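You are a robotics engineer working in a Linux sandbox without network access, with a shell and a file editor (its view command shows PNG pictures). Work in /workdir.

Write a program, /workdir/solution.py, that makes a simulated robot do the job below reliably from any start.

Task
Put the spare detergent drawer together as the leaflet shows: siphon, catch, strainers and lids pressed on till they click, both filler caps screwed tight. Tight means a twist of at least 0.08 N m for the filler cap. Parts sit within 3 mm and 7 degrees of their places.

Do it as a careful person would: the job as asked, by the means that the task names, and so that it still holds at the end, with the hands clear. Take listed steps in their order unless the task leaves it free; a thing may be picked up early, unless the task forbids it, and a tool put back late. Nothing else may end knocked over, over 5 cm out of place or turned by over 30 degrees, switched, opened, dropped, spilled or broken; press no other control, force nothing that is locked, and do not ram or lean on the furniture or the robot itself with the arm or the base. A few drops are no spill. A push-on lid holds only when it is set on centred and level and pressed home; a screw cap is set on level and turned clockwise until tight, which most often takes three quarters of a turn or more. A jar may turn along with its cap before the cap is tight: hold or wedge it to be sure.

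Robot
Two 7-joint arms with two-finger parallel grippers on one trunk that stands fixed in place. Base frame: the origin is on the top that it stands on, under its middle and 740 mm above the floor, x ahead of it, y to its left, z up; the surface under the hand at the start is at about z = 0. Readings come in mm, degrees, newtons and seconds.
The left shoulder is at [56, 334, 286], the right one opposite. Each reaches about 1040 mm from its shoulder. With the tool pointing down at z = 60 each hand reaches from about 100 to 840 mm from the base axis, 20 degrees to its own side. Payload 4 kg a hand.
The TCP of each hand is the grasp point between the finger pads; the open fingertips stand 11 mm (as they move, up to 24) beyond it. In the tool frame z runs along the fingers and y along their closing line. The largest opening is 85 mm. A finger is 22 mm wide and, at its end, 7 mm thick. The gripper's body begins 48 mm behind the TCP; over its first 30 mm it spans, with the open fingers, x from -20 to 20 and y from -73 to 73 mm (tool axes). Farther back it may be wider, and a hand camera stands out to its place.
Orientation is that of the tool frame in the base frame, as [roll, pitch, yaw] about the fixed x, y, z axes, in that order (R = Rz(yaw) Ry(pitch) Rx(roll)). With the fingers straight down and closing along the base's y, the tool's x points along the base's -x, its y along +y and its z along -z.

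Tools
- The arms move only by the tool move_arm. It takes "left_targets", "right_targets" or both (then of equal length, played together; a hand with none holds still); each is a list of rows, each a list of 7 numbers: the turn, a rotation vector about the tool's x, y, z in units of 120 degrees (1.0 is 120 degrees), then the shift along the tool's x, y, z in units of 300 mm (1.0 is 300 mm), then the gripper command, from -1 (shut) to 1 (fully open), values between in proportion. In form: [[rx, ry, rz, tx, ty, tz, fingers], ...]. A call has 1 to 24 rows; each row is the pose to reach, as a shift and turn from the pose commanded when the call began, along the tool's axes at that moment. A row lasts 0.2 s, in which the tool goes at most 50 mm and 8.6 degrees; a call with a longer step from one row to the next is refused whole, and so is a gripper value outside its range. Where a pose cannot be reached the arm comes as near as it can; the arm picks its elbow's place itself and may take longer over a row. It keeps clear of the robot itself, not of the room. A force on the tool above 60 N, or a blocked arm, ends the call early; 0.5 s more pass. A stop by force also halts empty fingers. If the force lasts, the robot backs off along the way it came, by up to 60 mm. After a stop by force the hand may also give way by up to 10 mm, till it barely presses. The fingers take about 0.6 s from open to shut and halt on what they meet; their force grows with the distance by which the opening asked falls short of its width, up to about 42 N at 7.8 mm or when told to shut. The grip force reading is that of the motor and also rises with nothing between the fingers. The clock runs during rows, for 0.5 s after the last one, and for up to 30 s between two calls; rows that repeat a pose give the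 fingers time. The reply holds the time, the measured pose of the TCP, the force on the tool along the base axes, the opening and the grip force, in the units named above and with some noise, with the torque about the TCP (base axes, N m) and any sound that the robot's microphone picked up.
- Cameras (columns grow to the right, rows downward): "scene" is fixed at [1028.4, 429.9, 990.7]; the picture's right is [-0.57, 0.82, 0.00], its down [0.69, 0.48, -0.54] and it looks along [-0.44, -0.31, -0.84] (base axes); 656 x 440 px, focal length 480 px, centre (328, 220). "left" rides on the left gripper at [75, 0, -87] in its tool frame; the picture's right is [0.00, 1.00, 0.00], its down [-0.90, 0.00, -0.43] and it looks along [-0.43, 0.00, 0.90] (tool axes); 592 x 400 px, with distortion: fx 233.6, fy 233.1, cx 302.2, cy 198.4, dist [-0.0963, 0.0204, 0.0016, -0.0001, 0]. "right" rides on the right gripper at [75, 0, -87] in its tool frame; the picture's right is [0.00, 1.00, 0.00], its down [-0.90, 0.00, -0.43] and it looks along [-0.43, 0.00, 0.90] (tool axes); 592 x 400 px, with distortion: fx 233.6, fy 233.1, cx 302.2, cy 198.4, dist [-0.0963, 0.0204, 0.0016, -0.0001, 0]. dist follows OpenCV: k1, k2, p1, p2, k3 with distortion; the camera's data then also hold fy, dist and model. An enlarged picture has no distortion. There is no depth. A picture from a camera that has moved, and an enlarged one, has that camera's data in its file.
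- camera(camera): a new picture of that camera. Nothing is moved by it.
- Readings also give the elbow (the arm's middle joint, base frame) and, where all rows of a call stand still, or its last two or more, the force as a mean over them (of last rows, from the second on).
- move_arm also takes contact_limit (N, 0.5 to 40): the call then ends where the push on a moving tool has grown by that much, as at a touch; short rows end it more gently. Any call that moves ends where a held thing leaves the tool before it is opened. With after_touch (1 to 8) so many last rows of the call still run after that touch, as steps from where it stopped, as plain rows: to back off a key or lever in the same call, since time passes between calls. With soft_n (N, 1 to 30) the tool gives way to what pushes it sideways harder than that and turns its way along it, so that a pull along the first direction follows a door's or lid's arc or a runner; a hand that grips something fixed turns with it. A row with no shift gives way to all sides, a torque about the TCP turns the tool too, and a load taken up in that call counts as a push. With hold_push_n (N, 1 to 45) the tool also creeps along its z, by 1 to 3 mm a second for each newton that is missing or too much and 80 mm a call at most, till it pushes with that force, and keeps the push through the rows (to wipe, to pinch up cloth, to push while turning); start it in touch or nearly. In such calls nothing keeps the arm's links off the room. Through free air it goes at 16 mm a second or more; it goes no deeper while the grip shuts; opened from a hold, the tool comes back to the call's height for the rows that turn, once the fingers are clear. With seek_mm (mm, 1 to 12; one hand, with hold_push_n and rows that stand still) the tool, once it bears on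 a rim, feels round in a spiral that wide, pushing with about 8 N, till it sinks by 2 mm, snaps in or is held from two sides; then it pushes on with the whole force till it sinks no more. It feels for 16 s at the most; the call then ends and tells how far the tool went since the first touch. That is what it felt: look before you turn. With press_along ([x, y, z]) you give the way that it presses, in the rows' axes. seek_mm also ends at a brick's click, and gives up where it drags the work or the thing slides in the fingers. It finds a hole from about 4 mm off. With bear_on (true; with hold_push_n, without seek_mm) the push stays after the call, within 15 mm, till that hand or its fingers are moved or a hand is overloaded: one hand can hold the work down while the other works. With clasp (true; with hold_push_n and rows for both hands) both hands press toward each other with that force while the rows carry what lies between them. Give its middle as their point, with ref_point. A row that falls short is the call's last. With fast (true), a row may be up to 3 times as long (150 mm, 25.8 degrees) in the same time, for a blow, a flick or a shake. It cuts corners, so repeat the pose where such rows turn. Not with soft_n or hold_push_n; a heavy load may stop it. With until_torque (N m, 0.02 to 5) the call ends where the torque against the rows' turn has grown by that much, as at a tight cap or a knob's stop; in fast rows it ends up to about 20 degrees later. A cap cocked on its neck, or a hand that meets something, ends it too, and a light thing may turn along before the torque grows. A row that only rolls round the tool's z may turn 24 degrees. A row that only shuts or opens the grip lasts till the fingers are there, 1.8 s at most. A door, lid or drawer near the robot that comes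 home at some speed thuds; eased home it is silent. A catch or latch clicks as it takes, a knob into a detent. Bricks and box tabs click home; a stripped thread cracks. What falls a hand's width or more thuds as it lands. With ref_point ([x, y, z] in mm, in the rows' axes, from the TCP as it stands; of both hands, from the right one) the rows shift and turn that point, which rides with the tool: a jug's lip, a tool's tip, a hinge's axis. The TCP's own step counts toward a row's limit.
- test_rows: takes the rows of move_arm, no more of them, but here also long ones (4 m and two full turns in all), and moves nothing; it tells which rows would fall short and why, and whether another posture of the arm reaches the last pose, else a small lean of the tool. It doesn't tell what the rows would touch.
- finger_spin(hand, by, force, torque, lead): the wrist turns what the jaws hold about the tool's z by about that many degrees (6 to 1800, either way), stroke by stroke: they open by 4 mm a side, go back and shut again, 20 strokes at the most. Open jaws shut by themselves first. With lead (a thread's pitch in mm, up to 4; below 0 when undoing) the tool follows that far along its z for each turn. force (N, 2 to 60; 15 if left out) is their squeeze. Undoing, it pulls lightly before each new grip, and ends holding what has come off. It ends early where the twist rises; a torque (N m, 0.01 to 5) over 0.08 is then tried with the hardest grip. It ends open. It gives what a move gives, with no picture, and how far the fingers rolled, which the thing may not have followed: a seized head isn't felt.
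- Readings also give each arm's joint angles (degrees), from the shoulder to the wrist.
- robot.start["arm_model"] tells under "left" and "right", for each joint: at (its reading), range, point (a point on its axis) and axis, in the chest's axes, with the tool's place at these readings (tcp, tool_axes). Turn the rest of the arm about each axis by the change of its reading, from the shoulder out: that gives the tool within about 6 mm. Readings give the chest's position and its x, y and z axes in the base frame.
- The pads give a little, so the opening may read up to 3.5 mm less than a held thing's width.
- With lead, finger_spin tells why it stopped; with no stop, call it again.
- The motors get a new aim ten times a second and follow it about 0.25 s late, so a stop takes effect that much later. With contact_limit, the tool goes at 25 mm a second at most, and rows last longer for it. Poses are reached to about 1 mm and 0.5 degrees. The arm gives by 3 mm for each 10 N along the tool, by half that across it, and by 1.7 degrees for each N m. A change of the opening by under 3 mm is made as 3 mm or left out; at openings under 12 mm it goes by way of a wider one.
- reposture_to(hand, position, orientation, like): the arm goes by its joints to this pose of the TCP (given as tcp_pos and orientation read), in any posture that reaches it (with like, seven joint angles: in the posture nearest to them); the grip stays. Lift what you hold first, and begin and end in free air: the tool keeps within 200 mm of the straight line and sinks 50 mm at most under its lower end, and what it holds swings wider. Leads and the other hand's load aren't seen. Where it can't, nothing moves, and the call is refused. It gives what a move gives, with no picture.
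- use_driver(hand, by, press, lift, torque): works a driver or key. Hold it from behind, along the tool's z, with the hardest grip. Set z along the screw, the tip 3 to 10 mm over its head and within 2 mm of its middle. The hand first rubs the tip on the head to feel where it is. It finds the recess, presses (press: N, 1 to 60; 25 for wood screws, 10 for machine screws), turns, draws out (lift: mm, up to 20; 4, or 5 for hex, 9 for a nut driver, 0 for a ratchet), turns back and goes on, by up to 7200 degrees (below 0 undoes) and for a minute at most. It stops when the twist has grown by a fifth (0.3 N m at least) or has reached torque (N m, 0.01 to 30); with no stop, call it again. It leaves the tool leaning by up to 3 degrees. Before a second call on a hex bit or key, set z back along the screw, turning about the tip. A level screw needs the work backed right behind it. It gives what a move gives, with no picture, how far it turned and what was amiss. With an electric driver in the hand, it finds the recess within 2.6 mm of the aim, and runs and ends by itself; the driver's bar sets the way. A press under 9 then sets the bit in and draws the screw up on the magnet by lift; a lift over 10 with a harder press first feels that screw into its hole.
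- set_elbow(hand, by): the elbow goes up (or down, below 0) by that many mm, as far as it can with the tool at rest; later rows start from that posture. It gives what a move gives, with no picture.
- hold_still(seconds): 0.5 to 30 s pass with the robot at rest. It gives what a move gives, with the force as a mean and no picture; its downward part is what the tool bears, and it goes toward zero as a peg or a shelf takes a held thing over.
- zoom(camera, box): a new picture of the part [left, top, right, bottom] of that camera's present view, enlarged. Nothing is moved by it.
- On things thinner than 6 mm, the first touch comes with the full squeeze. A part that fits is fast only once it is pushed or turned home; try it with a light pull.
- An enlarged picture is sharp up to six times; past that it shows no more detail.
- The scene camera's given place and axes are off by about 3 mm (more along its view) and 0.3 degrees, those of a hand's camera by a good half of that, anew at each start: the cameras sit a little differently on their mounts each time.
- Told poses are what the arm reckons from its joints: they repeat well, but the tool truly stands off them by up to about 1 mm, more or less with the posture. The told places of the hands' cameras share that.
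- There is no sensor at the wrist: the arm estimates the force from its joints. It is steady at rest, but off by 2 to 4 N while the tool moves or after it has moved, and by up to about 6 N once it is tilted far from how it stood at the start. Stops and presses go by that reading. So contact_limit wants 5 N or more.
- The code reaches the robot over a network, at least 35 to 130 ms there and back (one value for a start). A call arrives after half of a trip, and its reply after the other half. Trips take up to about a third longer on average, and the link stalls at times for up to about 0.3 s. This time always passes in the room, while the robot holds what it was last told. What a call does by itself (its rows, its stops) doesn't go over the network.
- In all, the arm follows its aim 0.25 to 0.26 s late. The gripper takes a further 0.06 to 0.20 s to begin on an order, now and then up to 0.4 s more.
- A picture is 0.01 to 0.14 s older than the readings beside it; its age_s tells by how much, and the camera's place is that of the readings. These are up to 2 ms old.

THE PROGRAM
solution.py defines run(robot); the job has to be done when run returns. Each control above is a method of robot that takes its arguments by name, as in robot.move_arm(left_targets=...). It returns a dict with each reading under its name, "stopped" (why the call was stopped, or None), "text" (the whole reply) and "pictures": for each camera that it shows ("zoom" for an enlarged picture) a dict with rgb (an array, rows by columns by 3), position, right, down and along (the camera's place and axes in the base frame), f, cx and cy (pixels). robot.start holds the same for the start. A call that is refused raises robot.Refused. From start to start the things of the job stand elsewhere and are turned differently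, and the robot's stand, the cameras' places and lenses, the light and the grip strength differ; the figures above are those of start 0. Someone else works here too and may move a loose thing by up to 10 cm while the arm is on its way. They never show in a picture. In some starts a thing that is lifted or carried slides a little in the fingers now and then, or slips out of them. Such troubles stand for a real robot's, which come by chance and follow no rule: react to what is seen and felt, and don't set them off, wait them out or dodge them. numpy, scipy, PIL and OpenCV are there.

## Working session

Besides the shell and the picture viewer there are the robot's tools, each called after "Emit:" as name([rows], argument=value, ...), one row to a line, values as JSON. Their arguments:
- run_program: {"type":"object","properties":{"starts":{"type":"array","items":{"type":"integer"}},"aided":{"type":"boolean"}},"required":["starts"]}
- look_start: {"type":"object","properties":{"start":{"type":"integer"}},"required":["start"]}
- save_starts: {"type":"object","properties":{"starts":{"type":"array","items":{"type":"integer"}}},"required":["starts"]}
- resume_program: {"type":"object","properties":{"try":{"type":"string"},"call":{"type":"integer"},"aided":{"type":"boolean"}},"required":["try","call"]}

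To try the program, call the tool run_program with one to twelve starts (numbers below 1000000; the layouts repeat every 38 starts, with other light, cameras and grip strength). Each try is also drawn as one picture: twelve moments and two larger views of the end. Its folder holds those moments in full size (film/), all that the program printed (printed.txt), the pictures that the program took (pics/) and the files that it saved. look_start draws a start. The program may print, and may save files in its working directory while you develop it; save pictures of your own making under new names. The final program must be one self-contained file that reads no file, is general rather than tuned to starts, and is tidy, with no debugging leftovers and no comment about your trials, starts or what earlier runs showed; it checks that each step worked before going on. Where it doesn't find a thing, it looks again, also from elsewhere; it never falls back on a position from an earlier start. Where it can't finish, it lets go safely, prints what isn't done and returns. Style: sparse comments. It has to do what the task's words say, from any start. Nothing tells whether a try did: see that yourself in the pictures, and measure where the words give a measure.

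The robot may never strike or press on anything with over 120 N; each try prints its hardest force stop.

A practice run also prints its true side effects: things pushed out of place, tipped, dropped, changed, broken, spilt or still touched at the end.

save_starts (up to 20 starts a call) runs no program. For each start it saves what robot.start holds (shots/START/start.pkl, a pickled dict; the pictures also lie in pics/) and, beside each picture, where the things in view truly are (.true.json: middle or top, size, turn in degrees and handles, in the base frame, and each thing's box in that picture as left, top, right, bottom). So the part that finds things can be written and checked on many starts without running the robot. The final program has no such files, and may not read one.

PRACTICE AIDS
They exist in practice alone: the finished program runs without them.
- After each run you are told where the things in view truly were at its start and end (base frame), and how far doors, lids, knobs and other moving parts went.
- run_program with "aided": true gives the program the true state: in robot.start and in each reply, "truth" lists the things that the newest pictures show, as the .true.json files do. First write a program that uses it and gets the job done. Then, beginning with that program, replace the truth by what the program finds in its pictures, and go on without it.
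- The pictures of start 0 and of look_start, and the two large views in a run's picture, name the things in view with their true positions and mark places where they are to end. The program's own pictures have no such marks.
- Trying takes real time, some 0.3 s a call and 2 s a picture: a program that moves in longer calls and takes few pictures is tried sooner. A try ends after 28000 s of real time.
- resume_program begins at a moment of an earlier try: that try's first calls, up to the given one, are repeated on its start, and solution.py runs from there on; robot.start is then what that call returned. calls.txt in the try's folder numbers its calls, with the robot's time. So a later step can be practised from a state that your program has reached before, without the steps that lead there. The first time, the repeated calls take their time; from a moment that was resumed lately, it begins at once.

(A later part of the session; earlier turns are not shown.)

View /tmp/m.png

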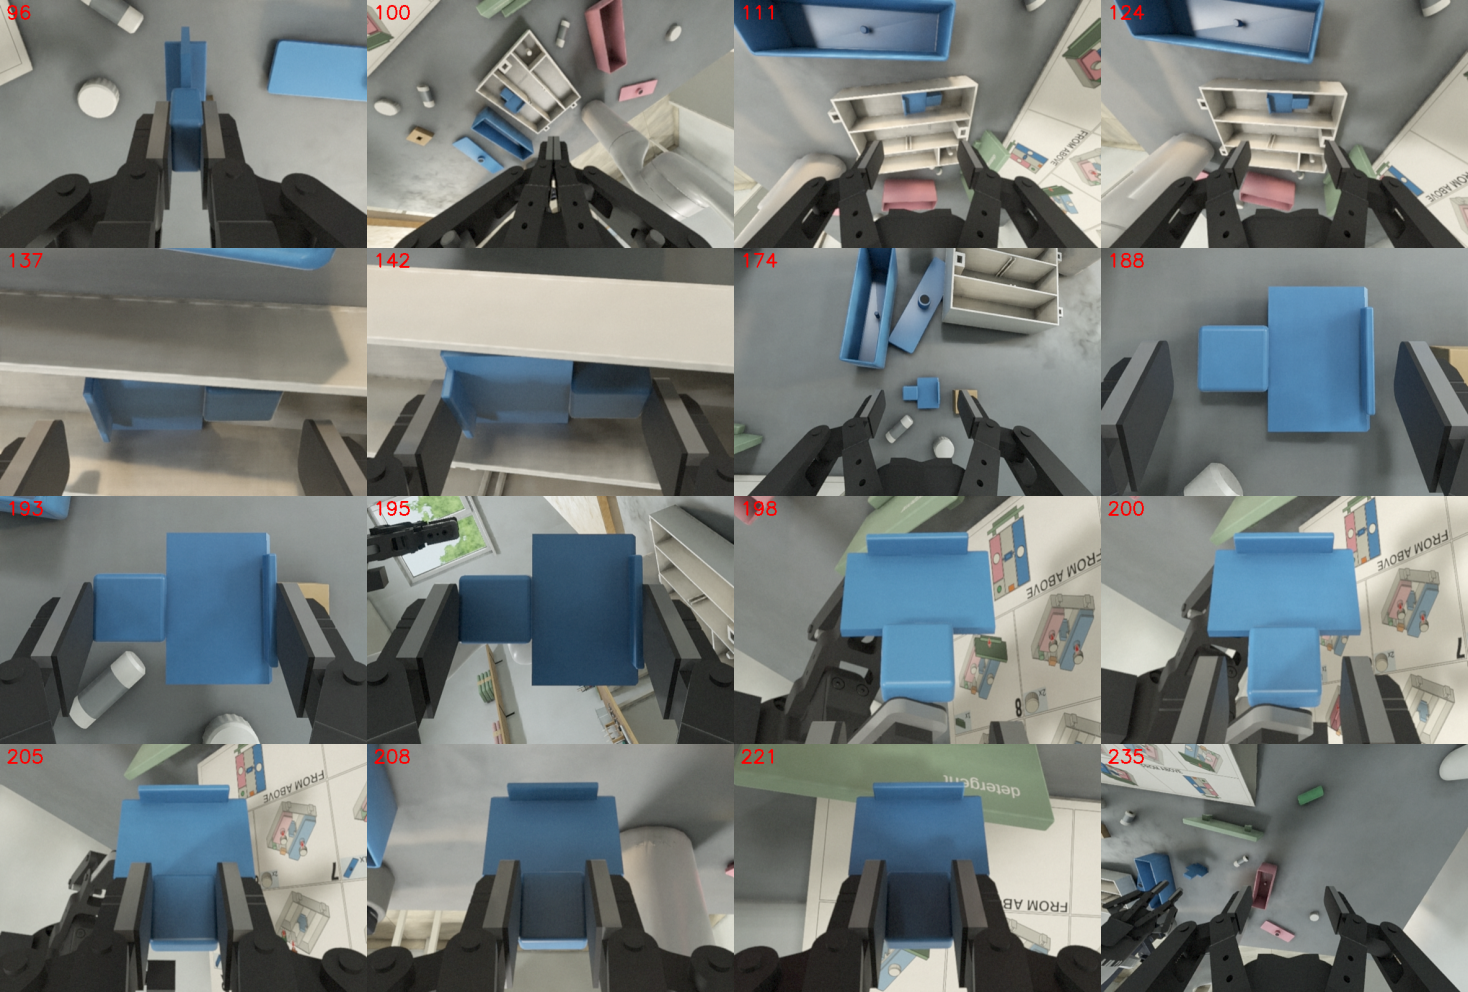

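```bash
cd /workdir && sed -n 1,332p src/b_parts.py
```

```text
# ---------------------------------------------------------------- the gripper and the things (mm)

def fingertip(opening):
    """How far the fingertips stand beyond the TCP."""
    return np.sqrt(57.5 ** 2 - (opening / 2 - 5.7) ** 2) - 33


def pad_spans(opening, play=0.0):
    tip = fingertip(opening)
    return [(22, (s * opening / 2, s * (opening / 2 + play + thick)), (tip - 38, tip - short))
            for s in (1, -1) for thick, short in ((7, 0), (13.5, 6.5))]


@functools.cache
def finger_shape(opening):
    """What the gripper hides from a camera."""
    tip, y = fingertip(opening), opening / 2
    outline = [(y, tip - 36), (y + 15, tip - 36), (y + 35, tip - 44), (min(y, 8), -58), (73, -70), (73, -97), (8, -97)]
    links = [Solid([(x, s * y, z) for x in (-19, 19) for y, z in outline]) for s in (1, -1)]
    return Shape([block(*span) for span in pad_spans(opening)] + links + [block(46, 70, (-100, -47))], step=20)


@functools.cache
def limb_shape(length):
    return Shape([lathe([(60, -45), (104, -15), (104, length + 15), (60, length + 45)])], step=200)


@functools.cache
def gripper_boxes(opening, play=PLAY):
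    """The room that the gripper needs while it opens from a hold, with a safety margin."""
    tip, wide = fingertip(opening), opening + 2 * play
    spans = pad_spans(opening, play) + [
        (31, wide + 30, (tip - 44, tip - 36)), (36, wide + 66, (tip - 56, tip - 43)),
        (40, min(146, wide + 90), (tip - 72, tip - 56)), (40, 146, (-97, tip - 72)), (76, 84, (-185, -78)),
        ((37, 99), 30, (-125, -81)), ((-57, -30), 36, (-119, -80)), ((33, 80), 92, (-162, -141))]
    return Boxes(*zip(*(block(*span).box for span in spans)), [0.8] * 4 + [1.5, 2, 3, 4, 3, 5, 4, 5])


def pad_shape(opening):
    """The two finger pads, to find the camera's place by."""
    tip, bend = fingertip(opening), np.radians(np.linspace(0, 90, 5))
    outline = np.r_[np.c_[6.2 + 4.7 * np.cos(bend), tip - 4.7 + 4.7 * np.sin(bend)], [[10.9, tip - 37.2]]]
    pads = [Solid([(u * x, s * (opening / 2 + y), z) for x, z in outline for u in (1, -1) for y in (0, 6.6)])
            for s in (1, -1)]
    seams = [(np.array([(10.9, s * (opening / 2 + 1.5), tip - z) for z in (4.7, 37.2)]), X) for s in (1, -1)]
    return Shape(pads, seams, 1)


def holds(shape, zone, across, up, floors, places=(0,), cost=0.0, steepest=60, yaws=(0,)):
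    """Grasps that close across a zone, leaning from the up direction, the pads' lowest corner on a floor."""
    low, high = np.array([(-s / 2, s / 2) if np.isscalar(s) else s for s in zone], float).T
    side, middle, width = np.cross(up, across), (low + high) / 2, (high - low) @ np.abs(across)
    grid = np.array(list(itertools.product(*(np.arange(a, b + 0.1) if not n else [(a + b) / 2]
                                             for a, b, n in zip(low, high, across)))))
    offsets = np.array([0, -2, 2, -4, 4, -6, 6, -8, 8, -10, 10])
    for place, floor, angle, way in itertools.product(places, floors, range(-steepest, steepest + 1, 15), (1, -1)):
        ahead = turn(across, angle) @ -up
        R = np.c_[np.cross(way * across, ahead), way * across, ahead]
        tips = middle + (place + offsets[:, None]) * side + (floor + 11 * abs(ahead @ side) - middle @ up) * up
        tools = np.array([pose(R, tip - fingertip(width) * ahead) for tip in tips])
        costs = np.where(gripper_boxes(width + 2).at(tools).gap(shape.boxes) > 0, 0.04 * np.abs(offsets), np.inf)
        for k, tip in enumerate(tips):
            pad = (grid - tip) @ R
            pad = pad[(np.abs(pad[:, 0]) < 9.6) & (pad[:, 2] < -1) & (pad[:, 2] > -36)]
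            span = np.linalg.norm(np.ptp(pad, axis=0)) if len(pad) else 0
            costs[k] += 30 / span if span > 5 else np.inf
        if np.isfinite(costs.min()):
            for yaw in yaws:
                yield pose(turn(Z, yaw)) @ tools[costs.argmin()], width, cost + costs.min() + 0.02 * abs(place)


def chroma(rgb):
    logs = np.log(np.asarray(rgb, np.float32) + 6)
    return logs[..., 0] - logs[..., 1], logs[..., 2] - logs[..., 1]


def hue(angle, full, width):
    """How much pixels, balanced so that the table is grey 100, look like a colour (0 to 1)."""
    c, s = np.float32(np.cos(np.radians(angle))), np.float32(np.sin(np.radians(angle)))

    def likeness(rgb):
        a, b = chroma(rgb)
        along, aside = a * c + b * s, b * c - a * s
        return np.clip(along / full, 0, 1) * np.exp(-(aside / (0.04 + width * np.abs(along))) ** 2)
    return likeness


def pale(bright, warm):
    """Likewise for things that are brighter and warmer than the table but have no colour."""
    def likeness(rgb):
        a, b = chroma(rgb)
        level = np.log(np.asarray(rgb, np.float32).mean(-1) / 100 + 0.01)
        return np.maximum(np.minimum(bright * level + warm * (a - b), 2.5 - np.hypot(a, b) / 0.1), -0.5)
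    return likeness


blue, pink, orange, tan = hue(146, 0.45, 0.25), hue(10, 0.3, 0.3), hue(-54, 0.65, 0.3), hue(-64, 0.4, 0.2)
green, pale_green = hue(217, 0.45, 0.2), hue(236, 0.18, 0.25)
white, paper, cream = pale(0.8, 1.5), pale(0.8, 1.6), pale(0.15, 5)


class Grasps:
    """Tool poses in a thing's frame, with their widths and costs."""

    def __init__(self, rows):
        self.poses, self.widths, self.costs = (np.array(column) for column in zip(*rows))


class Kind:
    """A sort of thing: shape, colour, symmetry about z, ways to lie (the usual one first) and grasps.

    A thing that is open at one end has a mouth: points on its rim, and one or more rows of points inside it.
    """

    def __init__(self, shape, tint, turns=1, downs=(-Z,), zones=(), coloured=None, mouth=None, waist=None,
                 is_vessel=False):
        self.shape, self.tint, self.turns, self.coloured = shape, tint, turns, coloured or shape
        self.mouth = mouth and np.stack(mouth, 1)
        self.flip = twisted(np.eye(4), np.r_[0, 0, 0, np.pi * Y], waist * Z if waist else shape.middle)
        self.symmetries = np.array([pose(turn(Z, 360 * k / turns)) for k in range(turns)])
        self.rests = [pose(aligned(unit(np.array(down, float)), -Z)) for down in downs]
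        for rest in self.rests:
            rest[:2, 3] = -apply(rest, shape.middle)[:2]
            rest[2, 3] = max(solid.radius - apply(rest, solid.points)[:, 2].min() for solid in shape.solids)
        self.zones, self.is_vessel, self.is_small = zones, is_vessel, shape.reach < 60

    def grasps(self):
        return Grasps(row for zone in self.zones for row in holds(self.shape, *zone))


AWKWARD = 7.0  # the cost of a grasp that is only for getting a part out of a tight spot


def peg(x, y, top, tip, at=(0, 0)):
    return Solid(np.vstack([oblong(x, y, top, at), oblong(x, y, tip + 2, at), oblong(x - 2.4, y - 2.4, tip, at)]))


@functools.cache
def tray_fittings():
    """What tells one end of the tray from the other."""
    solids = [block((29, 83), (44.5, 47.5), (1, 45)), block(24, (80, 99), (1, 45)),
              lathe([(10, 1), (10, 36.5), (7, 38)], (56.25, 72.25))]
    solids += [block((46 * s, 64 * s), (-116, -99), (0, 40)) for s in (1, -1)]
    holes = [oblong(12.8, 8.8, 45, (0, 89))] + [oblong(9.1, 9.1, 40, (55 * s, -108.1)) for s in (1, -1)]
    return Shape(solids, [(hole, Z) for hole in holes])


def tray_kind():
    solids = [block(170, 200, (0, 3.8))] + tray_fittings().solids
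    for s in (1, -1):
        solids += [block((85 * s, 82 * s), 200, (0, 45)), block(170, (100 * s, 97 * s), (0, 45)),
                   block((27.5 * s, 30.5 * s), 198, (1, 45))]
        solids += [block((23.6 * s, 29 * s), y, (1, 43)) for y in ((-15.4, -12.6), (-7.4, -4.6))]
    partitions = [(((27.5 * s, 30.5 * s)[::s], 150, (10, 45)), X, Z, (26, 33), (-30, 30)) for s in (1, -1)]
    return Kind(Shape(solids, tray_fittings().marks), cream, zones=partitions, is_vessel=True)


def flap_kind():
    shape = Shape([block(38, 22, (0, 4), 1), block(54, 4, (0.5, 40), 0.5), block(24, 12, (40, 64), 1.5)], step=2)
    faces, sides = (22, 12, (41, 63)), (24, 10, (41, 63))
    return Kind(shape, blue, 2, (-Z, (0, -12, 1)), [
        (faces, Y, Z, (44,)), (sides, X, Z, (44,), (0,), 0.3), (sides, X, Y, (-4.5,), (0,), 0.5),
        ((20, 10, (0, 64)), Z, Y, (-1,), (0,), AWKWARD, 30), ((36, 22, (0, 4)), Y, -Z, (-12,), (0,), AWKWARD, 45)])


def catch_kind():
    shape = Shape([block(26, 18, (0, 16), 3), peg(12, 8, 1, -16)], step=1.5)
    long_way, short_way, stem = (26, 12, (3, 13)), (20, 18, (3, 13)), (12, 8, (-15, -3))
    return Kind(shape, orange, 2, (-Y, -X, Z, (0, -3, -1), (-2, 0, -1)), [
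        (long_way, X, Z, (1.8,)), (short_way, Y, Z, (1.8,), (0,), 0.3),
        (long_way, X, Y, (-7.5,)), ((8, 8, (-16, 16)), Z, Y, (-7.5,), (0,), 2),
        (short_way, Y, X, (-9,)), (long_way, X, -Z, (-14,)),
        (stem, X, Y, (-7.5,), (4.5,), 0.5, 30), (stem, Y, X, (-9,), (-4.5,), 1, 0), (stem, X, -Z, (3,), (0,), 0, 0),
        (long_way, X, Y, (0,), (0,), AWKWARD, 15), (short_way, Y, X, (2,), (0,), AWKWARD, 15),
        (stem, X, Y, (-1.5,), (4.5,), AWKWARD, 15)])


def tube_kind(diameter, length, tint, bands=()):
    profile = [(diameter, 0), (diameter, length - 2), (diameter - 4, length)]
    marks = [(circle(diameter, z), None) for z in bands] + [(circle(diameter / 2 - 0.7, 0), -Z)]
    ends = None
    if bands:
        ends = Shape([lathe([profile[0], (diameter, bands[0])]), lathe([(diameter, bands[1])] + profile[1:])])
    line, table = (diameter, 0, (0, length - 2)), 1.5 - diameter / 2
    zones = [(line, X, Z, (length - 17, length - 23), (0,), 0, 30), (line, X, -Z, (-17,), (0,), 0, 30),
             (line, X, Y, (table,), (8 - length / 2, 0, length / 2 - 9)),
             ((12, 12, (0, length)), Z, Y, (table,), (0,), 2),
             (line, X, Y, (-3,), (12 - length / 2, 0, length / 2 - 12), AWKWARD, 15),
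             ((12, 12, (0, length)), Z, Y, (-1,), (0,), AWKWARD, 15)]
    mouth = circle(0.75 * diameter, 0), circle(0.2 * diameter, 0)
    return Kind(Shape([lathe(profile)], marks, 1.5), tint, 24, (-Y, -Z, Z), zones, ends, mouth)


def tank_kind(length, tint):
    solids = [block(48, length - 2, (0, 3)), lathe([(8, 2), (8, 15.5), (6, 16.5)])]
    for s in (1, -1):
        solids += [block((25 * s, 22 * s), length - 2, (0, 60), 1.2),
                   block(48, (s * length / 2, s * (length / 2 - 3)), (0, 60), 1.2)]
    sides, places = (50, 110, (0, 60)), (0, -length / 5, length / 5)
    zones = [(sides, X, Z, (44,), places, 0, 45), (sides, X, -Z, (-18,), places, 0, 30),
             (((22, 25), 110, (0, 60)), Z, X, (8,), places, 1, 30)]
    along = np.linspace(-0.45, 0.45, 20) * length
    mouth = [[(s * x, y, 60) for s in (1, -1) for y in along] for x in (23.2, 14, 19.5)]
    return Kind(Shape(solids), tint, 2, (-Z, -X, Z), zones, mouth=mouth, is_vessel=True)


def lid_kind(length, tint):
    plug = np.vstack([oblong(43, length - 7, 7), oblong(43, length - 7, 2), oblong(39, length - 7, 0)])
    top = np.vstack([oblong(48.4 - a, length - 1.6 - b, z) for a, b in ((0, 6), (2, 2), (6, 0)) for z in (7.3, 9.7)])
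    shape = Shape([Solid(top, 0.8), Solid(plug), lathe([(24, 8), (24, 21.3), (22, 22.5)])], [(circle(18, 22.5), Z)])
    neck, plate, places = (0, 24, (11, 21)), (50, 130, (7, 10)), (0, -45, 45)
    zones = [(neck, Y, Z, (12,), (0,), 0, 45), (neck, Y, Z, (12,), (0,), 0.7, 45, (45, 90, 135)),
             (plate, X, Z, (1.5,), places, 3), (plate, X, -Z, (-15,), places, 1, 30),
             (((8, 21), 130, (0, 10.5)), Z, X, (10,), places[1:], 5, 30)]
    return Kind(shape, tint, 2, (-Z, Z, (-6, 0, 7)), zones, mouth=(circle(20.5, 22.5), circle(9, 22.5)), waist=8.5)


def cap_kind():
    shape = Shape([lathe([(34, 0), (34, 12.8), (31.4, 16)])], [(circle(24.3, 0), -Z)], 2)
    line = (35, 0, (0, 14))
    zones = [(line, X, Z, (1.8,)), (line, X, -Z, (-14.2,)), (line, X, Y, (-9,)),
             (line, X, Z, (7,), (0,), AWKWARD, 15), (line, X, -Z, (-8,), (0,), AWKWARD, 15)]
    return Kind(shape, white, 24, (-Z, Z, -Y), zones, mouth=(circle(29, 0), circle(20, 0)))


def front_kind():
    solids = [block(180, (-12, 0), (0, 74), 2), block(112, (-26, -9), (0, 12), 2)]
    for x in (55, -55):
        solids += [block((x - 8, x + 8), (-2, 14), (39, 46), 0.8), peg(8, 8, 41, 18.3, (x, 9.3))]
    edges = (120, (-10, -2), (0, 74))
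    return Kind(Shape(solids), pale_green, 1, (-Z, (0, -62, 14), (0, 22, -1)), [
        ((130, (-12, 0), (20, 72)), Y, Z, (48,), (0, -30, 30)),
        (edges, Z, Y, (-11, -7), (0, -28, 28), 2, 30), (edges, Z, -Y, (-4,), (0, -28, 28), 2, 30)])


def leaflet_kind():
    lean = turn(X, 63.1)
    panel = Solid(block(420, 297, 2).points @ lean.T + (0, -29.3, 133), axes=lean)
    prop = Solid([(x, y, z) for x in (-205, 205) for y, z in ((-94, 0), (96, 0), (-26, 130))], axes=lean)
    return Kind(Shape([panel, prop], step=8), paper, coloured=Shape([panel], step=8))


def block_kind():
    return Kind(Shape([block(40, 40, (0, 18))], step=2), tan, 4)


LIKELY, SURE = 0.2, 0.4  # the worth of a sighting that counts, and of those that settle where a thing is


class Thing:
    """A thing in the room. Its pose is kept relative to what bears it: a hand, another thing or the table.

    A part goes entry mm deep into its seat on its parent, and finds the way in from play mm aside.
    One that hangs down outside the drawer is lowered berth mm away from it.
    """

    def __init__(self, name, kind, parent=None, seat=(0, 0, 0), entry=0.0, play=(0, 0), joint='loose', berth=0.0):
        self.name, self.kind, self.shape, self.berth = name, kind, kind.shape, berth
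        self.parent, self.seat, self.entry, self.play, self.joint = parent, pose(p=seat), entry, play, joint
        self.is_pourable = kind.is_small and joint != 'screw'  # the tanks stay in once their lids are on
        self.base = self.local = self.gripped = self.sure = self.last_seen = self.content = None
        self.fast, self.tumbled, self.mishaps = False, False, 0
        self.worth = self.trust = 0.0  # how well the last view showed it, and all views since it last moved
        self.glimpses = []  # views of it since it last moved, each with the place where it was seen
        self.looks, self.hideouts = 0, []  # since it fell: how often it was looked for, and what it may lie in

    @property
    def T(self):
        return self.local if self.base is None else self.base.T @ self.local

    @property
    def known(self):
        return self.local is not None and (not isinstance(self.base, Thing) or self.base.known)

    @property
    def carried(self):
        return self.base.carried if isinstance(self.base, Thing) else self.base is not None

    @property
    def middle(self):
        return apply(self.T, self.shape.middle)

    @property
    def home(self):
        """Where the thing belongs in the finished drawer."""
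        return self.T if self.parent is None else self.parent.home @ self.seat

    @property
    def offset(self):
        """Where the part's foot is, seen from its seat."""
        return (inverse(self.home) @ self.T)[:3, 3]

    def distance(self, point):
        """How far a point lies from the thing, seen from above."""
        local = apply(inverse(self.T), point)
        return np.linalg.norm((local - np.clip(local, self.shape.low, self.shape.high))[:2])

    def encloses(self, point):
        local = apply(inverse(self.T), point)
        return (self.shape.low < local).all() and (local < self.shape.high).all()

    def put(self, T, base=None):
        self.base, self.local = base, T if base is None else inverse(base.T) @ T

    def forget(self):
        if self.known and (self.trust > SURE or self.last_seen is None):
            self.last_seen = self.middle
        self.base = self.local = None
        self.fast, self.trust = False, 0.0


def the_things():
    """The leaflet, the tray, the wooden block and the parts in the leaflet's order."""
    tray, strainer, cap = Thing('tray', tray_kind()), tube_kind(18, 48, white, (8, 34)), cap_kind()
    sides = (('detergent', 192, blue, (-56.25, 0, 3.8)), ('softener', 140, pink, (56.25, -26.25, 3.8)))
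    tanks = [Thing(f'{name} tank', tank_kind(length, tint), tray, seat, 41.2, (0.7, 0.7))
             for name, length, tint, seat in sides]
    lids = [Thing(f'{name} lid', lid_kind(length, tint), tank, (0, 0, 53.5), 6.5, (1.2, 0.5), 'click')
            for (name, length, tint, _), tank in zip(sides, tanks)]
    return Thing('leaflet', leaflet_kind()), tray, Thing('block', block_kind()), [
        Thing('powder flap', flap_kind(), tray, (0, -10, 3.8), 41.2, (0.5, 0.6)),
        Thing('release catch', catch_kind(), tray, (0, 89, 45), 16, (0.9, 0.8), 'click'),
        Thing('siphon cap', tube_kind(22, 60, green), tray, (56.25, 72.25, 6.2), 31.8, (1.2, 1.2), 'click'),
        *tanks,
        *(Thing(f'strainer of the {tank.name}', strainer, tank, (0, 0, 4.4), 12.1, (1.0, 1.0), 'click')
          for tank in tanks),
        *lids,
        *(Thing(f'filler cap of the {lid.name}', cap, lid, (0, 0, 12.6), 9.9, (0.9, 0.9), 'screw') for lid in lids),
        Thing('drawer front', front_kind(), tray, (0, -117.4, 1), 20.7, (1.0, 0.8), berth=4)]
```

```bash
cd /workdir && cat src/e_hand.py
```

```text
# ---------------------------------------------------------------- one hand of the robot

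CAMERA = pose(np.c_[Y, turn(Y, -25.5) @ -X, turn(Y, -25.5) @ Z], (75, 0, -87))


class Trouble(Exception):
    """A step did not go as planned."""


class Refusal(Trouble):
    """The robot would not make a move."""


class Hand:
    def __init__(self, robot, name):
        start = robot.start
        self.robot, self.name, self.other = robot, name, None
        self.arm = Arm(start['arm_model'][name], pose(np.array(start['chest axes']).T, start['chest position']))
        self.lens = start['pictures'][name]
        self.mount, self.balance = np.eye(4), np.ones(3)
        self.load, self.held_width = None, 0.0
        self.fingers, self.clicks, self.calibrated = 1.0, 0, False
        self.missed = []  # poses that the hand has failed to reach
        self.read(start)
        self.aim = self.T

    def read(self, reply):
        angles, position, self.q, self.force, self.moment = (
            np.array(reply[f'{self.name}_{key}'], float)
            for key in ('orientation', 'tcp_pos', 'joint angles', 'force', 'moment'))
        self.opening = float(reply[f'{self.name}_opening'])
        self.T = pose(Rotation.from_euler('xyz', angles, degrees=True).as_matrix(), position)

    def call(self, tool, aim=None, **arguments):
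        """Run a tool of the robot and keep track of the pose that it is commanded to."""
        try:
            reply = getattr(self.robot, tool)(**arguments)
        except self.robot.Refused as refusal:
            raise Refusal(f'{tool} was refused: {refusal}')
        self.read(reply)
        self.other.read(reply)
        heard = str(reply.get('heard'))
        self.clicks += ('snap' in heard or 'click' in heard) - ('pop' in heard)
        self.aim = aim if aim is not None and not reply['stopped'] and self.is_at(aim, 1.5) else self.T
        self.check_hold()
        self.other.check_hold()
        return reply

    def check_hold(self):
        if self.load and self.opening < self.held_width - 5:
            part, self.load = self.load, None
            if part.base is self:
                part.forget()
            raise Trouble(f'the {part.name} has slipped from the {self.name} hand')

    def is_at(self, T, slack):
        return np.linalg.norm(T[:3, 3] - self.T[:3, 3]) < slack and angle_between(T, self.T) < slack

    def rows(self, T, step=40.0, stay=0):
        change = inverse(self.aim) @ T
        swing = Rotation.from_matrix(change[:3, :3]).as_rotvec(degrees=True)
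        count = int(max(np.linalg.norm(change[:3, 3]) / step, np.linalg.norm(swing) / 7)) + 1
        shares = np.minimum(np.arange(1, min(count + stay, 24) + 1) / min(count, 24), 1)
        return [[*map(float, share * np.r_[swing / 120, change[:3, 3] / 300]), self.fingers] for share in shares]

    def feel(self, T, step=40.0, stay=0, **options):
        """A straight move that may end early."""
        return self.call('move_arm', T, **{f'{self.name}_targets': self.rows(T, step, stay)}, **options)

    def move(self, T, step=40.0, **options):
        reply = self.feel(T, step, **options)
        if not reply['stopped'] and not self.is_at(T, 2):
            reply = self.feel(T, step, **options)
        self.expect(reply, T)

    def approach(self, T):
        """A move toward or among things, which ends if it meets one."""
        self.move(T, 20, contact_limit=18)

    def push(self, force, rows=7, roll=0.0, aside=0.0):
        """Press straight down with a force, perhaps rolling or shifting; the hand then still presses."""
        targets = self.rows(shifted(self.aim @ pose(turn(Z, roll)), aside), stay=rows - 1)
        return self.call('move_arm', **{f'{self.name}_targets': targets},
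                         hold_push_n=force, press_along=(-self.T[2, :3]).tolist())

    def expect(self, reply, T):
        if reply['stopped'] or not self.is_at(T, 4):
            self.missed.append(T)
            raise Trouble(f'the {self.name} hand did not arrive: {reply["stopped"] or "out of reach"}')

    def set_fingers(self, opening):
        self.fingers = float(np.clip(opening / 42.5 - 1, -1, 1))

    def grip(self, opening):
        self.set_fingers(opening)
        return self.feel(self.aim)

    def swing(self, goal, splits=5):
        """Go to a posture on a straight line in joint space, in pieces that the robot accepts."""
        shares = np.linspace(0, 1, 9)[:, None]
        path = self.q + shares * (goal - self.q)
        tools = self.arm.forward(path)[2]
        places = tools[:, :3, 3]
        bow = np.linalg.norm(places - places[0] - shares * (places[-1] - places[0]), axis=1).max()
        angles = Rotation.from_matrix(tools[-1, :3, :3]).as_euler('xyz', degrees=True)
        reply = None
        if bow < 150 and places[:, 2].min() > places[[0, -1], 2].min() - 30:
            with contextlib.suppress(Refusal):
                reply = self.call('reposture_to', tools[-1], hand=self.name, position=places[-1].tolist(),
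                                  orientation=angles.tolist(), like=goal.tolist())
        if reply:
            self.expect(reply, tools[-1])
        elif splits and np.abs(goal - self.q).max() > 15:
            self.swing(path[4], splits - 1)
            self.swing(goal, splits - 1)
        else:
            self.move(tools[-1])

    def boxes(self):
        """The gripper and its load, in the tool frame."""
        gripper = gripper_boxes(int(min(max(self.opening, 0), 85)))
        return gripper + self.load.shape.boxes.at(self.load.local, 2) if self.load else gripper

    def body(self, q):
        links, T = self.arm.links(q)
        return links + self.boxes().at(T)

    def blockers(self, q=None):
        """The shapes and poses of what the arm hides from a camera."""
        points, _, tools = self.arm.forward(self.q if q is None else q)
        T = self.T if q is None else tools[0]
        joints = [points[0, 1] * (1, 1, 0), *points[0, [1, 3, 5]], apply(T, -160 * Z)]
        limbs = [(limb_shape(round(np.linalg.norm(b - a), -1)), pose(aligned(Z, unit(b - a)), a))
                 for a, b in zip(joints, joints[1:])]
        return [(finger_shape(int(np.clip(self.opening, 0, 85))), T)] + limbs

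    def look(self, points=None):
        """A picture from the hand's camera, enlarged round some points or whole."""
        size = np.array(self.lens['rgb'].shape[1::-1], float)
        low, high = np.zeros(2), size
        if points is not None:
            local = apply(inverse(self.T @ CAMERA @ self.mount), points)
            flat = np.clip(local[:, :2] / np.maximum(local[:, 2:], 1), -1.4, 1.4)
            r2 = (flat ** 2).sum(1, keepdims=True)
            bent = flat * (1 + self.lens['dist'][0] * r2 + self.lens['dist'][1] * r2 ** 2)
            pixels = np.clip(bent * self.lens['f'] + (self.lens['cx'], self.lens['cy']), 0, size)
            half = size / 2 * max((np.ptp(pixels, axis=0) / size).max(), 1 / 6)
            middle = np.clip((pixels.min(0) + pixels.max(0)) / 2, half, size - half)
            low, high = middle - half, middle + half
        picture = self.robot.zoom(camera=self.name, box=np.r_[low, high].round(1).tolist())['pictures']['zoom']
        view = View(picture, self.mount, balance=self.balance)
        self.T = view.told @ inverse(CAMERA)
        view.blockers = self.blockers() + self.other.blockers()
        return view
```

```bash
cd /workdir && sed -n 95,188p src/c_vision.py; cat dev/sub.py; cat ex trb sum; cat dev/e16.py
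```

```text
            keep = keep[(np.arange(int(len(keep) / thin)) * thin).astype(int)]
            at, along, out, length, rim = at[keep], along[keep], out[keep], length[keep] * thin, rim[keep]
            pixels = view.project(at)
            normal = unit(view.project(at + 0.1 * along) - pixels)[:, ::-1] * (1, -1)
            moved = (view.project(at + 0.1 * out) - pixels) * 10
            scale = (normal * moved).sum(1)
            normal, scale = normal * np.sign(scale)[:, None], np.abs(scale)
            pixel = 1 / np.median(scale)
            offsets, strength = edge_peaks(view, pixels, normal, max(4.0, reach / pixel), tint, rim)
            parts.append((at, out, length, offsets / scale[:, None], strength,
                          np.full(len(at), pixel), np.full(len(at), index)))
        self.count = sum(len(p[0]) for p in parts)
        if self.count:
            self.at, self.out, self.length, self.offsets, self.strength, self.pixel, self.view = (
                np.concatenate(c) for c in zip(*parts))
            self.gain = np.c_[self.out, np.cross(self.at - about, self.out)]
            self.weight = self.length / self.length.sum()

    def support(self, moves, width):
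        """How well each row of moves (mm along the normals) puts the points on picture edges."""
        miss = (np.float32(self.offsets) - np.float32(moves[..., None])) / np.float32(width[:, None])
        return (np.float32(self.strength) / (1 + miss * miss) ** 2).max(-1) @ self.weight

    def matches(self, moves, width):
        miss = self.offsets - moves[:, None]
        worth = self.strength / (1 + (miss / width[:, None]) ** 2) ** 2
        best = worth.argmax(1)[:, None]
        return np.take_along_axis(miss, best, 1)[:, 0], np.take_along_axis(worth, best, 1)[:, 0]


class Fit:
    """A pose, how well the edges in sight support it, and their length against the shape's size."""

    def __init__(self, T, score=0.0, seen=0.0):
        self.T, self.score, self.seen, self.worth = T, score, seen, 0.0


def spread(shift=(0, 0, 0), swing=(0, 0, 0), axes=np.eye(3)):
    """Standard deviations (mm, degrees) along and about some axes, as columns of twists."""
    columns = np.zeros((6, 6))
    columns[:3, :3] = axes * np.broadcast_to(shift, 3)
    columns[3:, 3:] = axes * np.radians(np.broadcast_to(swing, 3))
    return columns[:, np.abs(columns).sum(0) > 0]


def fit(shape, start, views, prior, tint=None, others=(), wobble=0.0):
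    """Move a shape from its start pose, within the prior, until its edges lie on those of the views.

    Each view may stand off its reckoned place by about wobble mm.
    """
    about = apply(start, shape.middle)
    size = prior.shape[1]
    lever = np.r_[1, 1, 1, [0.8 * shape.reach] * 3]
    reach = 2.5 * np.sqrt(((prior * lever[:, None]) ** 2).sum(1)).max() + 2 * wobble
    x = np.zeros(size + (3 * len(views) if wobble else 0))
    random = np.random.default_rng(1)
    fine = 0
    for _ in range(8):
        edges = Edges(shape, twisted(start, prior @ x[:size], about), views, reach, tint, others)
        if edges.count < 8:
            return Fit(start)
        gain = edges.gain @ prior
        floor = np.maximum(1.3 * edges.pixel, 0.3)
        if reach > 4 * np.median(floor) + 2 * wobble:
            mean, cloud = np.zeros(size), random.normal(size=(150 * size, size))
            cloud *= min(1.3, 0.5 * reach / (np.abs(gain).sum(1).mean() / 2 + 1e-6))
            for shrink in (4, 6, 9):
                tries = np.vstack([np.zeros(size), mean, mean + cloud])
                worth = edges.support(tries @ gain.T, np.maximum(floor + wobble, reach / shrink))
                worth -= 0.002 * ((tries + x[:size]) ** 2).sum(1)
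                elite = tries[np.argsort(-worth)[:4 * size]]
                mean = elite[0]
                cloud = random.normal(size=(100 * size, len(elite))) @ (elite - elite.mean(0)) / np.sqrt(len(elite))
        else:
            mean = np.zeros(size)
        if wobble:
            mine = edges.view[:, None] == np.arange(len(views))
            gain = np.c_[gain, (mine[:, :, None] * edges.out[:, None] * wobble).reshape(edges.count, -1)]
        step = np.r_[mean, x[size:]]
        base = np.r_[x[:size], np.zeros(len(x) - size)]
        noise = np.maximum(0.6 * edges.pixel, 0.1)
        for shrink in (4, 5, 6, 8, 10, 12):
            miss, worth = edges.matches(gain @ step, np.maximum(floor, reach / shrink))
            weight = worth * edges.weight * 16 * np.sqrt(len(views)) / noise ** 2
            information = (gain.T * weight) @ gain + np.eye(len(x))
            step += np.linalg.solve(information, gain.T @ (weight * miss) - base - step)
        x = base + step
        least = 4 * np.median(floor) + 2 * wobble
        fine += reach <= least
        if fine == 2:
            break
        reach = max(reach / 2.5, 0.99 * least)
    score = edges.matches(gain @ step, 1.5 * floor)[1] @ edges.weight
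    return Fit(twisted(start, prior @ x[:size], about), score, edges.length.sum() / (8 * shape.reach))
def sub(p,*pairs):
    s=open(p).read()
    for a,b in zip(pairs[::2],pairs[1::2]):
        assert a in s,(p,a); s=s.replace(a,b)
    open(p,'w').write(s)
def between(p,a,b,new):
    s=open(p).read(); i=s.index(a); j=s.index(b,i) if b else len(s); open(p,'w').write(s[:i]+new+s[j:])
#!/bin/bash
./ep $1 $2 $3 ${5:-140} | sed 's/  */ /g; s/ of the [a-z]* [a-z]*//g' | grep -v "recover\| search$" | awk '/scan (left|right)$/{n++; next} {if(n) print "   (" n " empty scans)"; n=0; print}' | head -${4:-40}; echo
#!/bin/bash
for r in runs/$1_*; do echo "== ${r#runs/} $(tail -1 $r/log.txt | cut -c1-18)"; grep "TROUBLE\|Error" $r/log.txt | grep -v "no longer where\|was refused" | sed 's/  */ /g; s/TROUBLE the //; s/ of the / /' | cut -c1-110; done
#!/bin/bash
for r in runs/$1_*; do echo "== $r"; grep "DROP\|FAIL\|get_out\|put_aside\| pour" $r/log.txt | sed 's/  */ /g; s/ from .*//; s/ of the [a-z]* [a-z]*//g' | cut -c1-150 | awk '{k=$0; sub(/^ *[0-9.]+ (#[0-9]+ )?/,"",k); sub(/cost.*/,"",k); if(k!=p) printf "%s; ",$0; p=k}'; echo; done
# resume from a state and go on till the tumbled part is in its place
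def run(robot):
    job=restore(robot,STATE)
    p=([job.next_part()]+[p for p in job.parts if p.tumbled and not p.fast])[-1]
    try:
        while not p.fast:
            q=job.next_part(); job.persist(q,job.toward_seat,lambda:job.next_part() is not q)
        print('OK',p.name)
    except Exception: log(traceback.format_exc()[-700:]); print('FAIL')
    pickle.dump(_ALL,open('truth.pkl','wb')); log('cpu',time.process_time())
```

```bash
cd /workdir && export OPENBLAS_NUM_THREADS=1 && cp -r src /tmp/src_069 && cp solution.py /tmp/solution_069.py && python3 - <<'E'
exec(open('dev/sub.py').read())
p='src/i_job.py'
sub(p,"""        self.close_on(hand, part, width, hand.T[2, :3])
        self.rise(hand)
        self.check_load(hand)
""","""        self.close_on(hand, part, width, hand.T[2, :3])
        self.lift(hand, part)
        self.check_load(hand)

    def lift(self, hand, part):
        \"\"\"Lift a gripped part; if the tray or tank that it lies in comes along, set both down and tilt it free.\"\"\"
        start, middle, boxes = hand.aim, part.middle, part.shape.boxes.at(part.T)
        vessels = (t for t in self.things[::-1] if t.kind.is_vessel and t.known and not t.carried)
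        vessel = next((t for t in vessels if boxes.gap(t.shape.boxes.at(t.T))[0] < 2 and t.distance(middle) < 20), None)
        for tilt in (18, -18, 0):
            self.rise(hand)
            if vessel is None or self.has_stayed(vessel, hand):
                return
            hand.feel(shifted(hand.aim, (middle - part.middle)[2] * Z), 10, contact_limit=10)
            hand.feel(twisted(start, np.r_[2 * Z, np.radians(tilt) * vessel.T[:3, 1]], middle), contact_limit=15)
        self.let_go(hand)
        raise Trouble(f'the {part.name} is jammed in the {vessel.name}')
""",
"""        part.tumbled = True
        centre, radius = (self.tray.middle, 450) if part.last_seen is None else (part.last_seen, 130)
        self.search([part], centre * (1, 1, 0), radius + 50 * failures, (200, 330), [])
""","""        part.tumbled, views = True, []
        centre, radius = (self.tray.middle, 450) if part.last_seen is None else (part.last_seen, 130)
        self.search([part], centre * (1, 1, 0), radius + 50 * failures, (200, 330), views)
        if part is self.tray:
            self.check_ends(views)
""")
sub('src/h_sight.py',"""    def note_hold(self""","""    def has_stayed(self, thing, hand):
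        found = self.measure(thing, [hand.look()], spread((4, 4, 1), (0.3, 0.3, 2.5)))
        return found.score > 0.35 or found.seen < 0.3

    def note_hold(self""")
E
cat > dev/e27.py <<'E'
# stress: the flap is let fall into a side compartment again and again
_rng=np.random.default_rng()
def _tray_true():
    for n in sorted(_ALL)[::-1][:1]:
        for t in _ALL[n]:
            if t['name'].endswith('tray'): return t['centre'],t['tilt']
_hs=Job.has_stayed
def has_stayed(self,t,h):
    r=_hs(self,t,h); log('  STAYED',r,'TRUE',_tray_true()); return r
Job.has_stayed=has_stayed
_ins=Job.insert; _LEFT=[5]
def insert(self,p,give):
    hand=p.base
    if _LEFT[0]>0:
        pl=Planner(self.room,p); legs=[]
        for k in range(60):
            R=turn(Z,_rng.choice([0,180])+_rng.normal(0,4))@turn(Y,_rng.choice([-1,1])*_rng.uniform(25,60))@turn(X,_rng.uniform(65,90))
            T=self.tray.T@pose(R,np.array([_rng.choice([-56,-56,0]),_rng.uniform(35,55)*_rng.choice([-1.3,1]),85])-R@p.shape.middle)
            leg=pl.carry(T,70)
            if leg: legs.append(leg)
        leg=best_leg(legs); g=leg.give; tool=lambda h=0:raised(leg.target@g.turn[0]@inverse(p.local),h)
        self.travel(hand,tool(g.rise[0]),g.q[0],tool()); hand.approach(tool())
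        _LEFT[0]-=1; log('DROP',p.name,'from',p.middle)
        rows=hand.rows(hand.aim,25,3)
        for r in rows: r[6]=min((hand.opening+12)/42.5-1,1)
        hand.call('move_arm',**{hand.name+'_targets':rows}); hand.feel(hand.T)
        raise Trouble('still held')
    return _ins(self,p,give)
Job.insert=insert
_MAXT=1100
def run(robot):
    job=Job(robot)
    try:
        job.survey(); p=job.parts[0]
        while not p.fast:
            n=_LEFT[0]; job.persist(p,job.toward_seat,lambda:p.fast or _LEFT[0]!=n)
        print('OK')
    except Exception: log(traceback.format_exc()[-900:]); print('FAIL',_LEFT)
    pickle.dump(_ALL,open('truth.pkl','wb'))
E
python3 dev/build.py dev/spy.py dev/e20.py dev/e27.py
```

```text
(no output)
```

Emit:
run_program(starts=[581,3,7,20], aided=true)

```text
start 581: the program ran to its end; ended at 65 s after 99 calls; force stops 0; side effects: dose flap is still touched; picture: runs/070_start581/film.png
truly, at the start (base frame, mm): detergent drawer tray middle [263.0, -230.0, 23.0], turned -87.0 degrees; powder flap middle [369.0, -13.0, 32.0], turned 79.0 degrees; drawer front middle [424.0, -350.0, 37.0], turned -100.0 degrees; detergent tank middle [222.0, -76.0, 30.0], turned -94.0 degrees; softener tank middle [249.0, -445.0, 30.0], turned -101.0 degrees; siphon cap middle [516.0, -559.0, 11.0], turned 116.0 degrees; strainer middle [424.0, -37.0, 9.0], turned -47.0 degrees; detergent tank lid middle [211.0, 64.0, 11.0], turned 74.0 degrees; filler cap middle [460.0, 40.0, 8.0], turned 5.0 degrees; strainer middle [320.0, -367.0, 9.0], turned -55.0 degrees; softener tank lid middle [19.0, -495.0, 11.0], turned 150.0 degrees; filler cap middle [122.0, -630.0, 8.0], turned 109.0 degrees; leaflet middle [592.0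, -213.0, 133.0], turned -94.0 degrees; catch block middle [378.0, 80.0, 9.0], turned -90.0 degrees; plastic cup middle [598.0, -870.0, 50.0], turned -90.0 degrees; dish brush middle [598.0, 280.0, 20.0], turned -82.0 degrees
truly, at the end (base frame, mm): detergent drawer tray middle [263.0, -230.0, 23.0], turned -87.0 degrees; powder flap middle [404.0, 122.0, 274.0], turned 96.0 degrees; drawer front middle [424.0, -350.0, 37.0], turned -100.0 degrees; detergent tank middle [222.0, -76.0, 30.0], turned -94.0 degrees; softener tank middle [249.0, -445.0, 30.0], turned -101.0 degrees; siphon cap middle [516.0, -559.0, 11.0], turned 116.0 degrees; strainer middle [424.0, -37.0, 9.0], turned -47.0 degrees; detergent tank lid middle [211.0, 64.0, 11.0], turned 74.0 degrees; filler cap middle [460.0, 40.0, 8.0], turned 5.0 degrees; strainer middle [320.0, -367.0, 9.0], turned -55.0 degrees; softener tank lid middle [19.0, -495.0, 11.0], turned 150.0 degrees; filler cap middle [122.0, -630.0, 8.0], turned 109.0 degrees; catch block middle [378.0, 80.0, 9.0], turned -90.0 degrees; dish brush middle [598.0, 280.0, 20.0], turned -82.0 degrees; leaflet middle [592.0, -213.0, 133.0], turned -94.0 degrees
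FAIL [5]

start 3: the program ran to its end; ended at 846 s after 662 calls; force stops 0; side effects: none; picture: runs/070_start3/film.png
truly, at the start (base frame, mm): detergent drawer tray middle [299.0, 71.0, 23.0], turned -91.0 degrees; powder flap middle [273.0, 439.0, 32.0], turned -28.0 degrees; drawer front middle [443.0, -126.0, 37.0], turned -91.0 degrees; detergent tank middle [325.0, 245.0, 30.0], turned -114.0 degrees; softener tank middle [356.0, -163.0, 30.0], turned 17.0 degrees; siphon cap middle [224.0, -89.0, 11.0], turned -156.0 degrees; release catch middle [493.0, 320.0, 9.0], turned -21.0 degrees; strainer middle [288.0, 365.0, 9.0], turned -110.0 degrees; detergent tank lid middle [128.0, 144.0, 11.0], turned 167.0 degrees; filler cap middle [485.0, 220.0, 8.0], turned -94.0 degrees; softener tank lid middle [382.0, -373.0, 11.0], turned 166.0 degrees; filler cap middle [231.0, -216.0, 8.0], turned -36.0 degrees; leaflet middle [650.0, 45.0, 133.0], turned -90.0 degrees; catch block middle [428.0, 380.0, 9.0], turned -90.0 degrees; dish brush middle [648.0, 580.0, 20.0], turned -82.0 degrees
truly, at the end (base frame, mm): detergent drawer tray middle [284.0, 75.0, 23.0], turned -94.0 degrees; powder flap middle [282.0, 75.0, 36.0], turned -94.0 degrees; drawer front middle [443.0, -126.0, 37.0], turned -91.0 degrees; detergent tank middle [325.0, 245.0, 30.0], turned -114.0 degrees; softener tank middle [356.0, -163.0, 30.0], turned 16.0 degrees; siphon cap middle [224.0, -89.0, 11.0], turned -156.0 degrees; release catch middle [493.0, 320.0, 9.0], turned -21.0 degrees; strainer middle [288.0, 365.0, 9.0], turned -110.0 degrees; detergent tank lid middle [128.0, 144.0, 11.0], turned 167.0 degrees; filler cap middle [485.0, 220.0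, 8.0], turned -94.0 degrees; softener tank lid middle [382.0, -373.0, 11.0], turned 166.0 degrees; filler cap middle [224.0, -223.0, 8.0], turned -32.0 degrees; leaflet middle [650.0, 45.0, 133.0], turned -90.0 degrees; catch block middle [428.0, 380.0, 9.0], turned -90.0 degrees
OK

start 7: the program ran to its end; ended at 174 s after 169 calls; force stops 0; side effects: dose flap is still touched; picture: runs/070_start7/film.png
truly, at the start (base frame, mm): detergent drawer tray middle [339.0, -47.0, 23.0], turned -99.0 degrees; powder flap middle [168.0, 341.0, 32.0], turned -155.0 degrees; drawer front middle [386.0, -360.0, 37.0], turned 179.0 degrees; detergent tank middle [286.0, 115.0, 30.0], turned -86.0 degrees; softener tank middle [410.0, -487.0, 30.0], turned -101.0 degrees; siphon cap middle [419.0, -277.0, 11.0], turned 81.0 degrees; release catch middle [402.0, 395.0, 9.0], turned -175.0 degrees; strainer middle [427.0, 186.0, 9.0], turned -171.0 degrees; detergent tank lid middle [65.0, 117.0, 11.0], turned -92.0 degrees; filler cap middle [271.0, 208.0, 8.0], turned 86.0 degrees; strainer middle [205.0, -203.0, 9.0], turned -142.0 degrees; softener tank lid middle [142.0, -447.0, 11.0], turned -64.0 degrees; filler cap middle [351.0, -187.0, 8.0], turned 164.0 degrees; catch block middle [378.0, 280.0, 9.0], turned -90.0 degrees; dish brush middle [598.0, 480.0, 20.0], turned -82.0 degrees; leaflet middle [588.0, -23.0, 133.0], turned -92.0 degrees
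truly, at the end (base frame, mm): detergent drawer tray middle [338.0, -47.0, 23.0], turned -99.0 degrees; powder flap middle [296.0, 6.0, 132.0], turned 1.0 degrees; drawer front middle [386.0, -360.0, 37.0], turned 179.0 degrees; detergent tank middle [286.0, 115.0, 30.0], turned -86.0 degrees; softener tank middle [410.0, -487.0, 30.0], turned -101.0 degrees; siphon cap middle [419.0, -277.0, 11.0], turned 81.0 degrees; release catch middle [402.0, 395.0, 9.0], turned -175.0 degrees; strainer middle [427.0, 186.0, 9.0], turned -171.0 degrees; detergent tank lid middle [65.0, 117.0, 11.0], turned -92.0 degrees; filler cap middle [271.0, 208.0, 8.0], turned 86.0 degrees; strainer middle [205.0, -203.0, 9.0], turned -142.0 degrees; softener tank lid middle [142.0, -447.0, 11.0], turned -64.0 degrees; filler cap middle [351.0, -187.0, 8.0], turned 164.0 degrees; leaflet middle [588.0, -23.0, 133.0], turned -92.0 degrees; catch block middle [378.0, 280.0, 9.0], turned -90.0 degrees; dish brush middle [598.0, 480.0, 20.0], turned -82.0 degrees
FAIL [3]

start 20: the program ran to its end; ended at 45 s after 72 calls; force stops 0; side effects: dose flap is still touched; picture: runs/070_start20/film.png
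truly, at the start (base frame, mm): detergent drawer tray middle [375.0, 23.0, 23.0], turned -88.0 degrees; powder flap middle [475.0, 204.0, 32.0], turned -118.0 degrees; drawer front middle [428.0, -191.0, 37.0], turned -89.0 degrees; detergent tank middle [127.0, 12.0, 30.0], turned 27.0 degrees; softener tank middle [177.0, -219.0, 30.0], turned 7.0 degrees; siphon cap middle [290.0, -106.0, 11.0], turned 26.0 degrees; release catch middle [514.0, 304.0, 9.0], turned 74.0 degrees; strainer middle [216.0, 283.0, 9.0], turned 6.0 degrees; detergent tank lid middle [299.0, 188.0, 11.0], turned -105.0 degrees; filler cap middle [329.0, 413.0, 8.0], turned -171.0 degrees; strainer middle [418.0, -333.0, 9.0], turned 32.0 degrees; softener tank lid middle [297.0, -256.0, 11.0], turned 171.0 degrees; filler cap middle [381.0, -433.0, 8.0], turned 52.0 degrees; catch block middle [428.0, 330.0, 9.0], turned -90.0 degrees; dish brush middle [648.0, 530.0, 20.0], turned -82.0 degrees; leaflet middle [651.0, -3.0, 133.0], turned -96.0 degrees
truly, at the end (base frame, mm): detergent drawer tray middle [375.0, 23.0, 23.0], turned -88.0 degrees; powder flap middle [476.0, 203.0, 132.0], turned -118.0 degrees; drawer front middle [428.0, -191.0, 37.0], turned -89.0 degrees; detergent tank middle [127.0, 12.0, 30.0], turned 27.0 degrees; softener tank middle [177.0, -219.0, 30.0], turned 7.0 degrees; siphon cap middle [290.0, -106.0, 11.0], turned 26.0 degrees; release catch middle [514.0, 304.0, 9.0], turned 74.0 degrees; strainer middle [216.0, 283.0, 9.0], turned 6.0 degrees; detergent tank lid middle [299.0, 188.0, 11.0], turned -105.0 degrees; filler cap middle [329.0, 413.0, 8.0], turned -171.0 degrees; strainer middle [418.0, -333.0, 9.0], turned 32.0 degrees; softener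 tank lid middle [297.0, -256.0, 11.0], turned 171.0 degrees; filler cap middle [381.0, -433.0, 8.0], turned 52.0 degrees; catch block middle [428.0, 330.0, 9.0], turned -90.0 degrees; leaflet middle [651.0, -3.0, 133.0], turned -96.0 degrees; dish brush middle [648.0, 530.0, 20.0], turned -82.0 degrees
FAIL [5]
```

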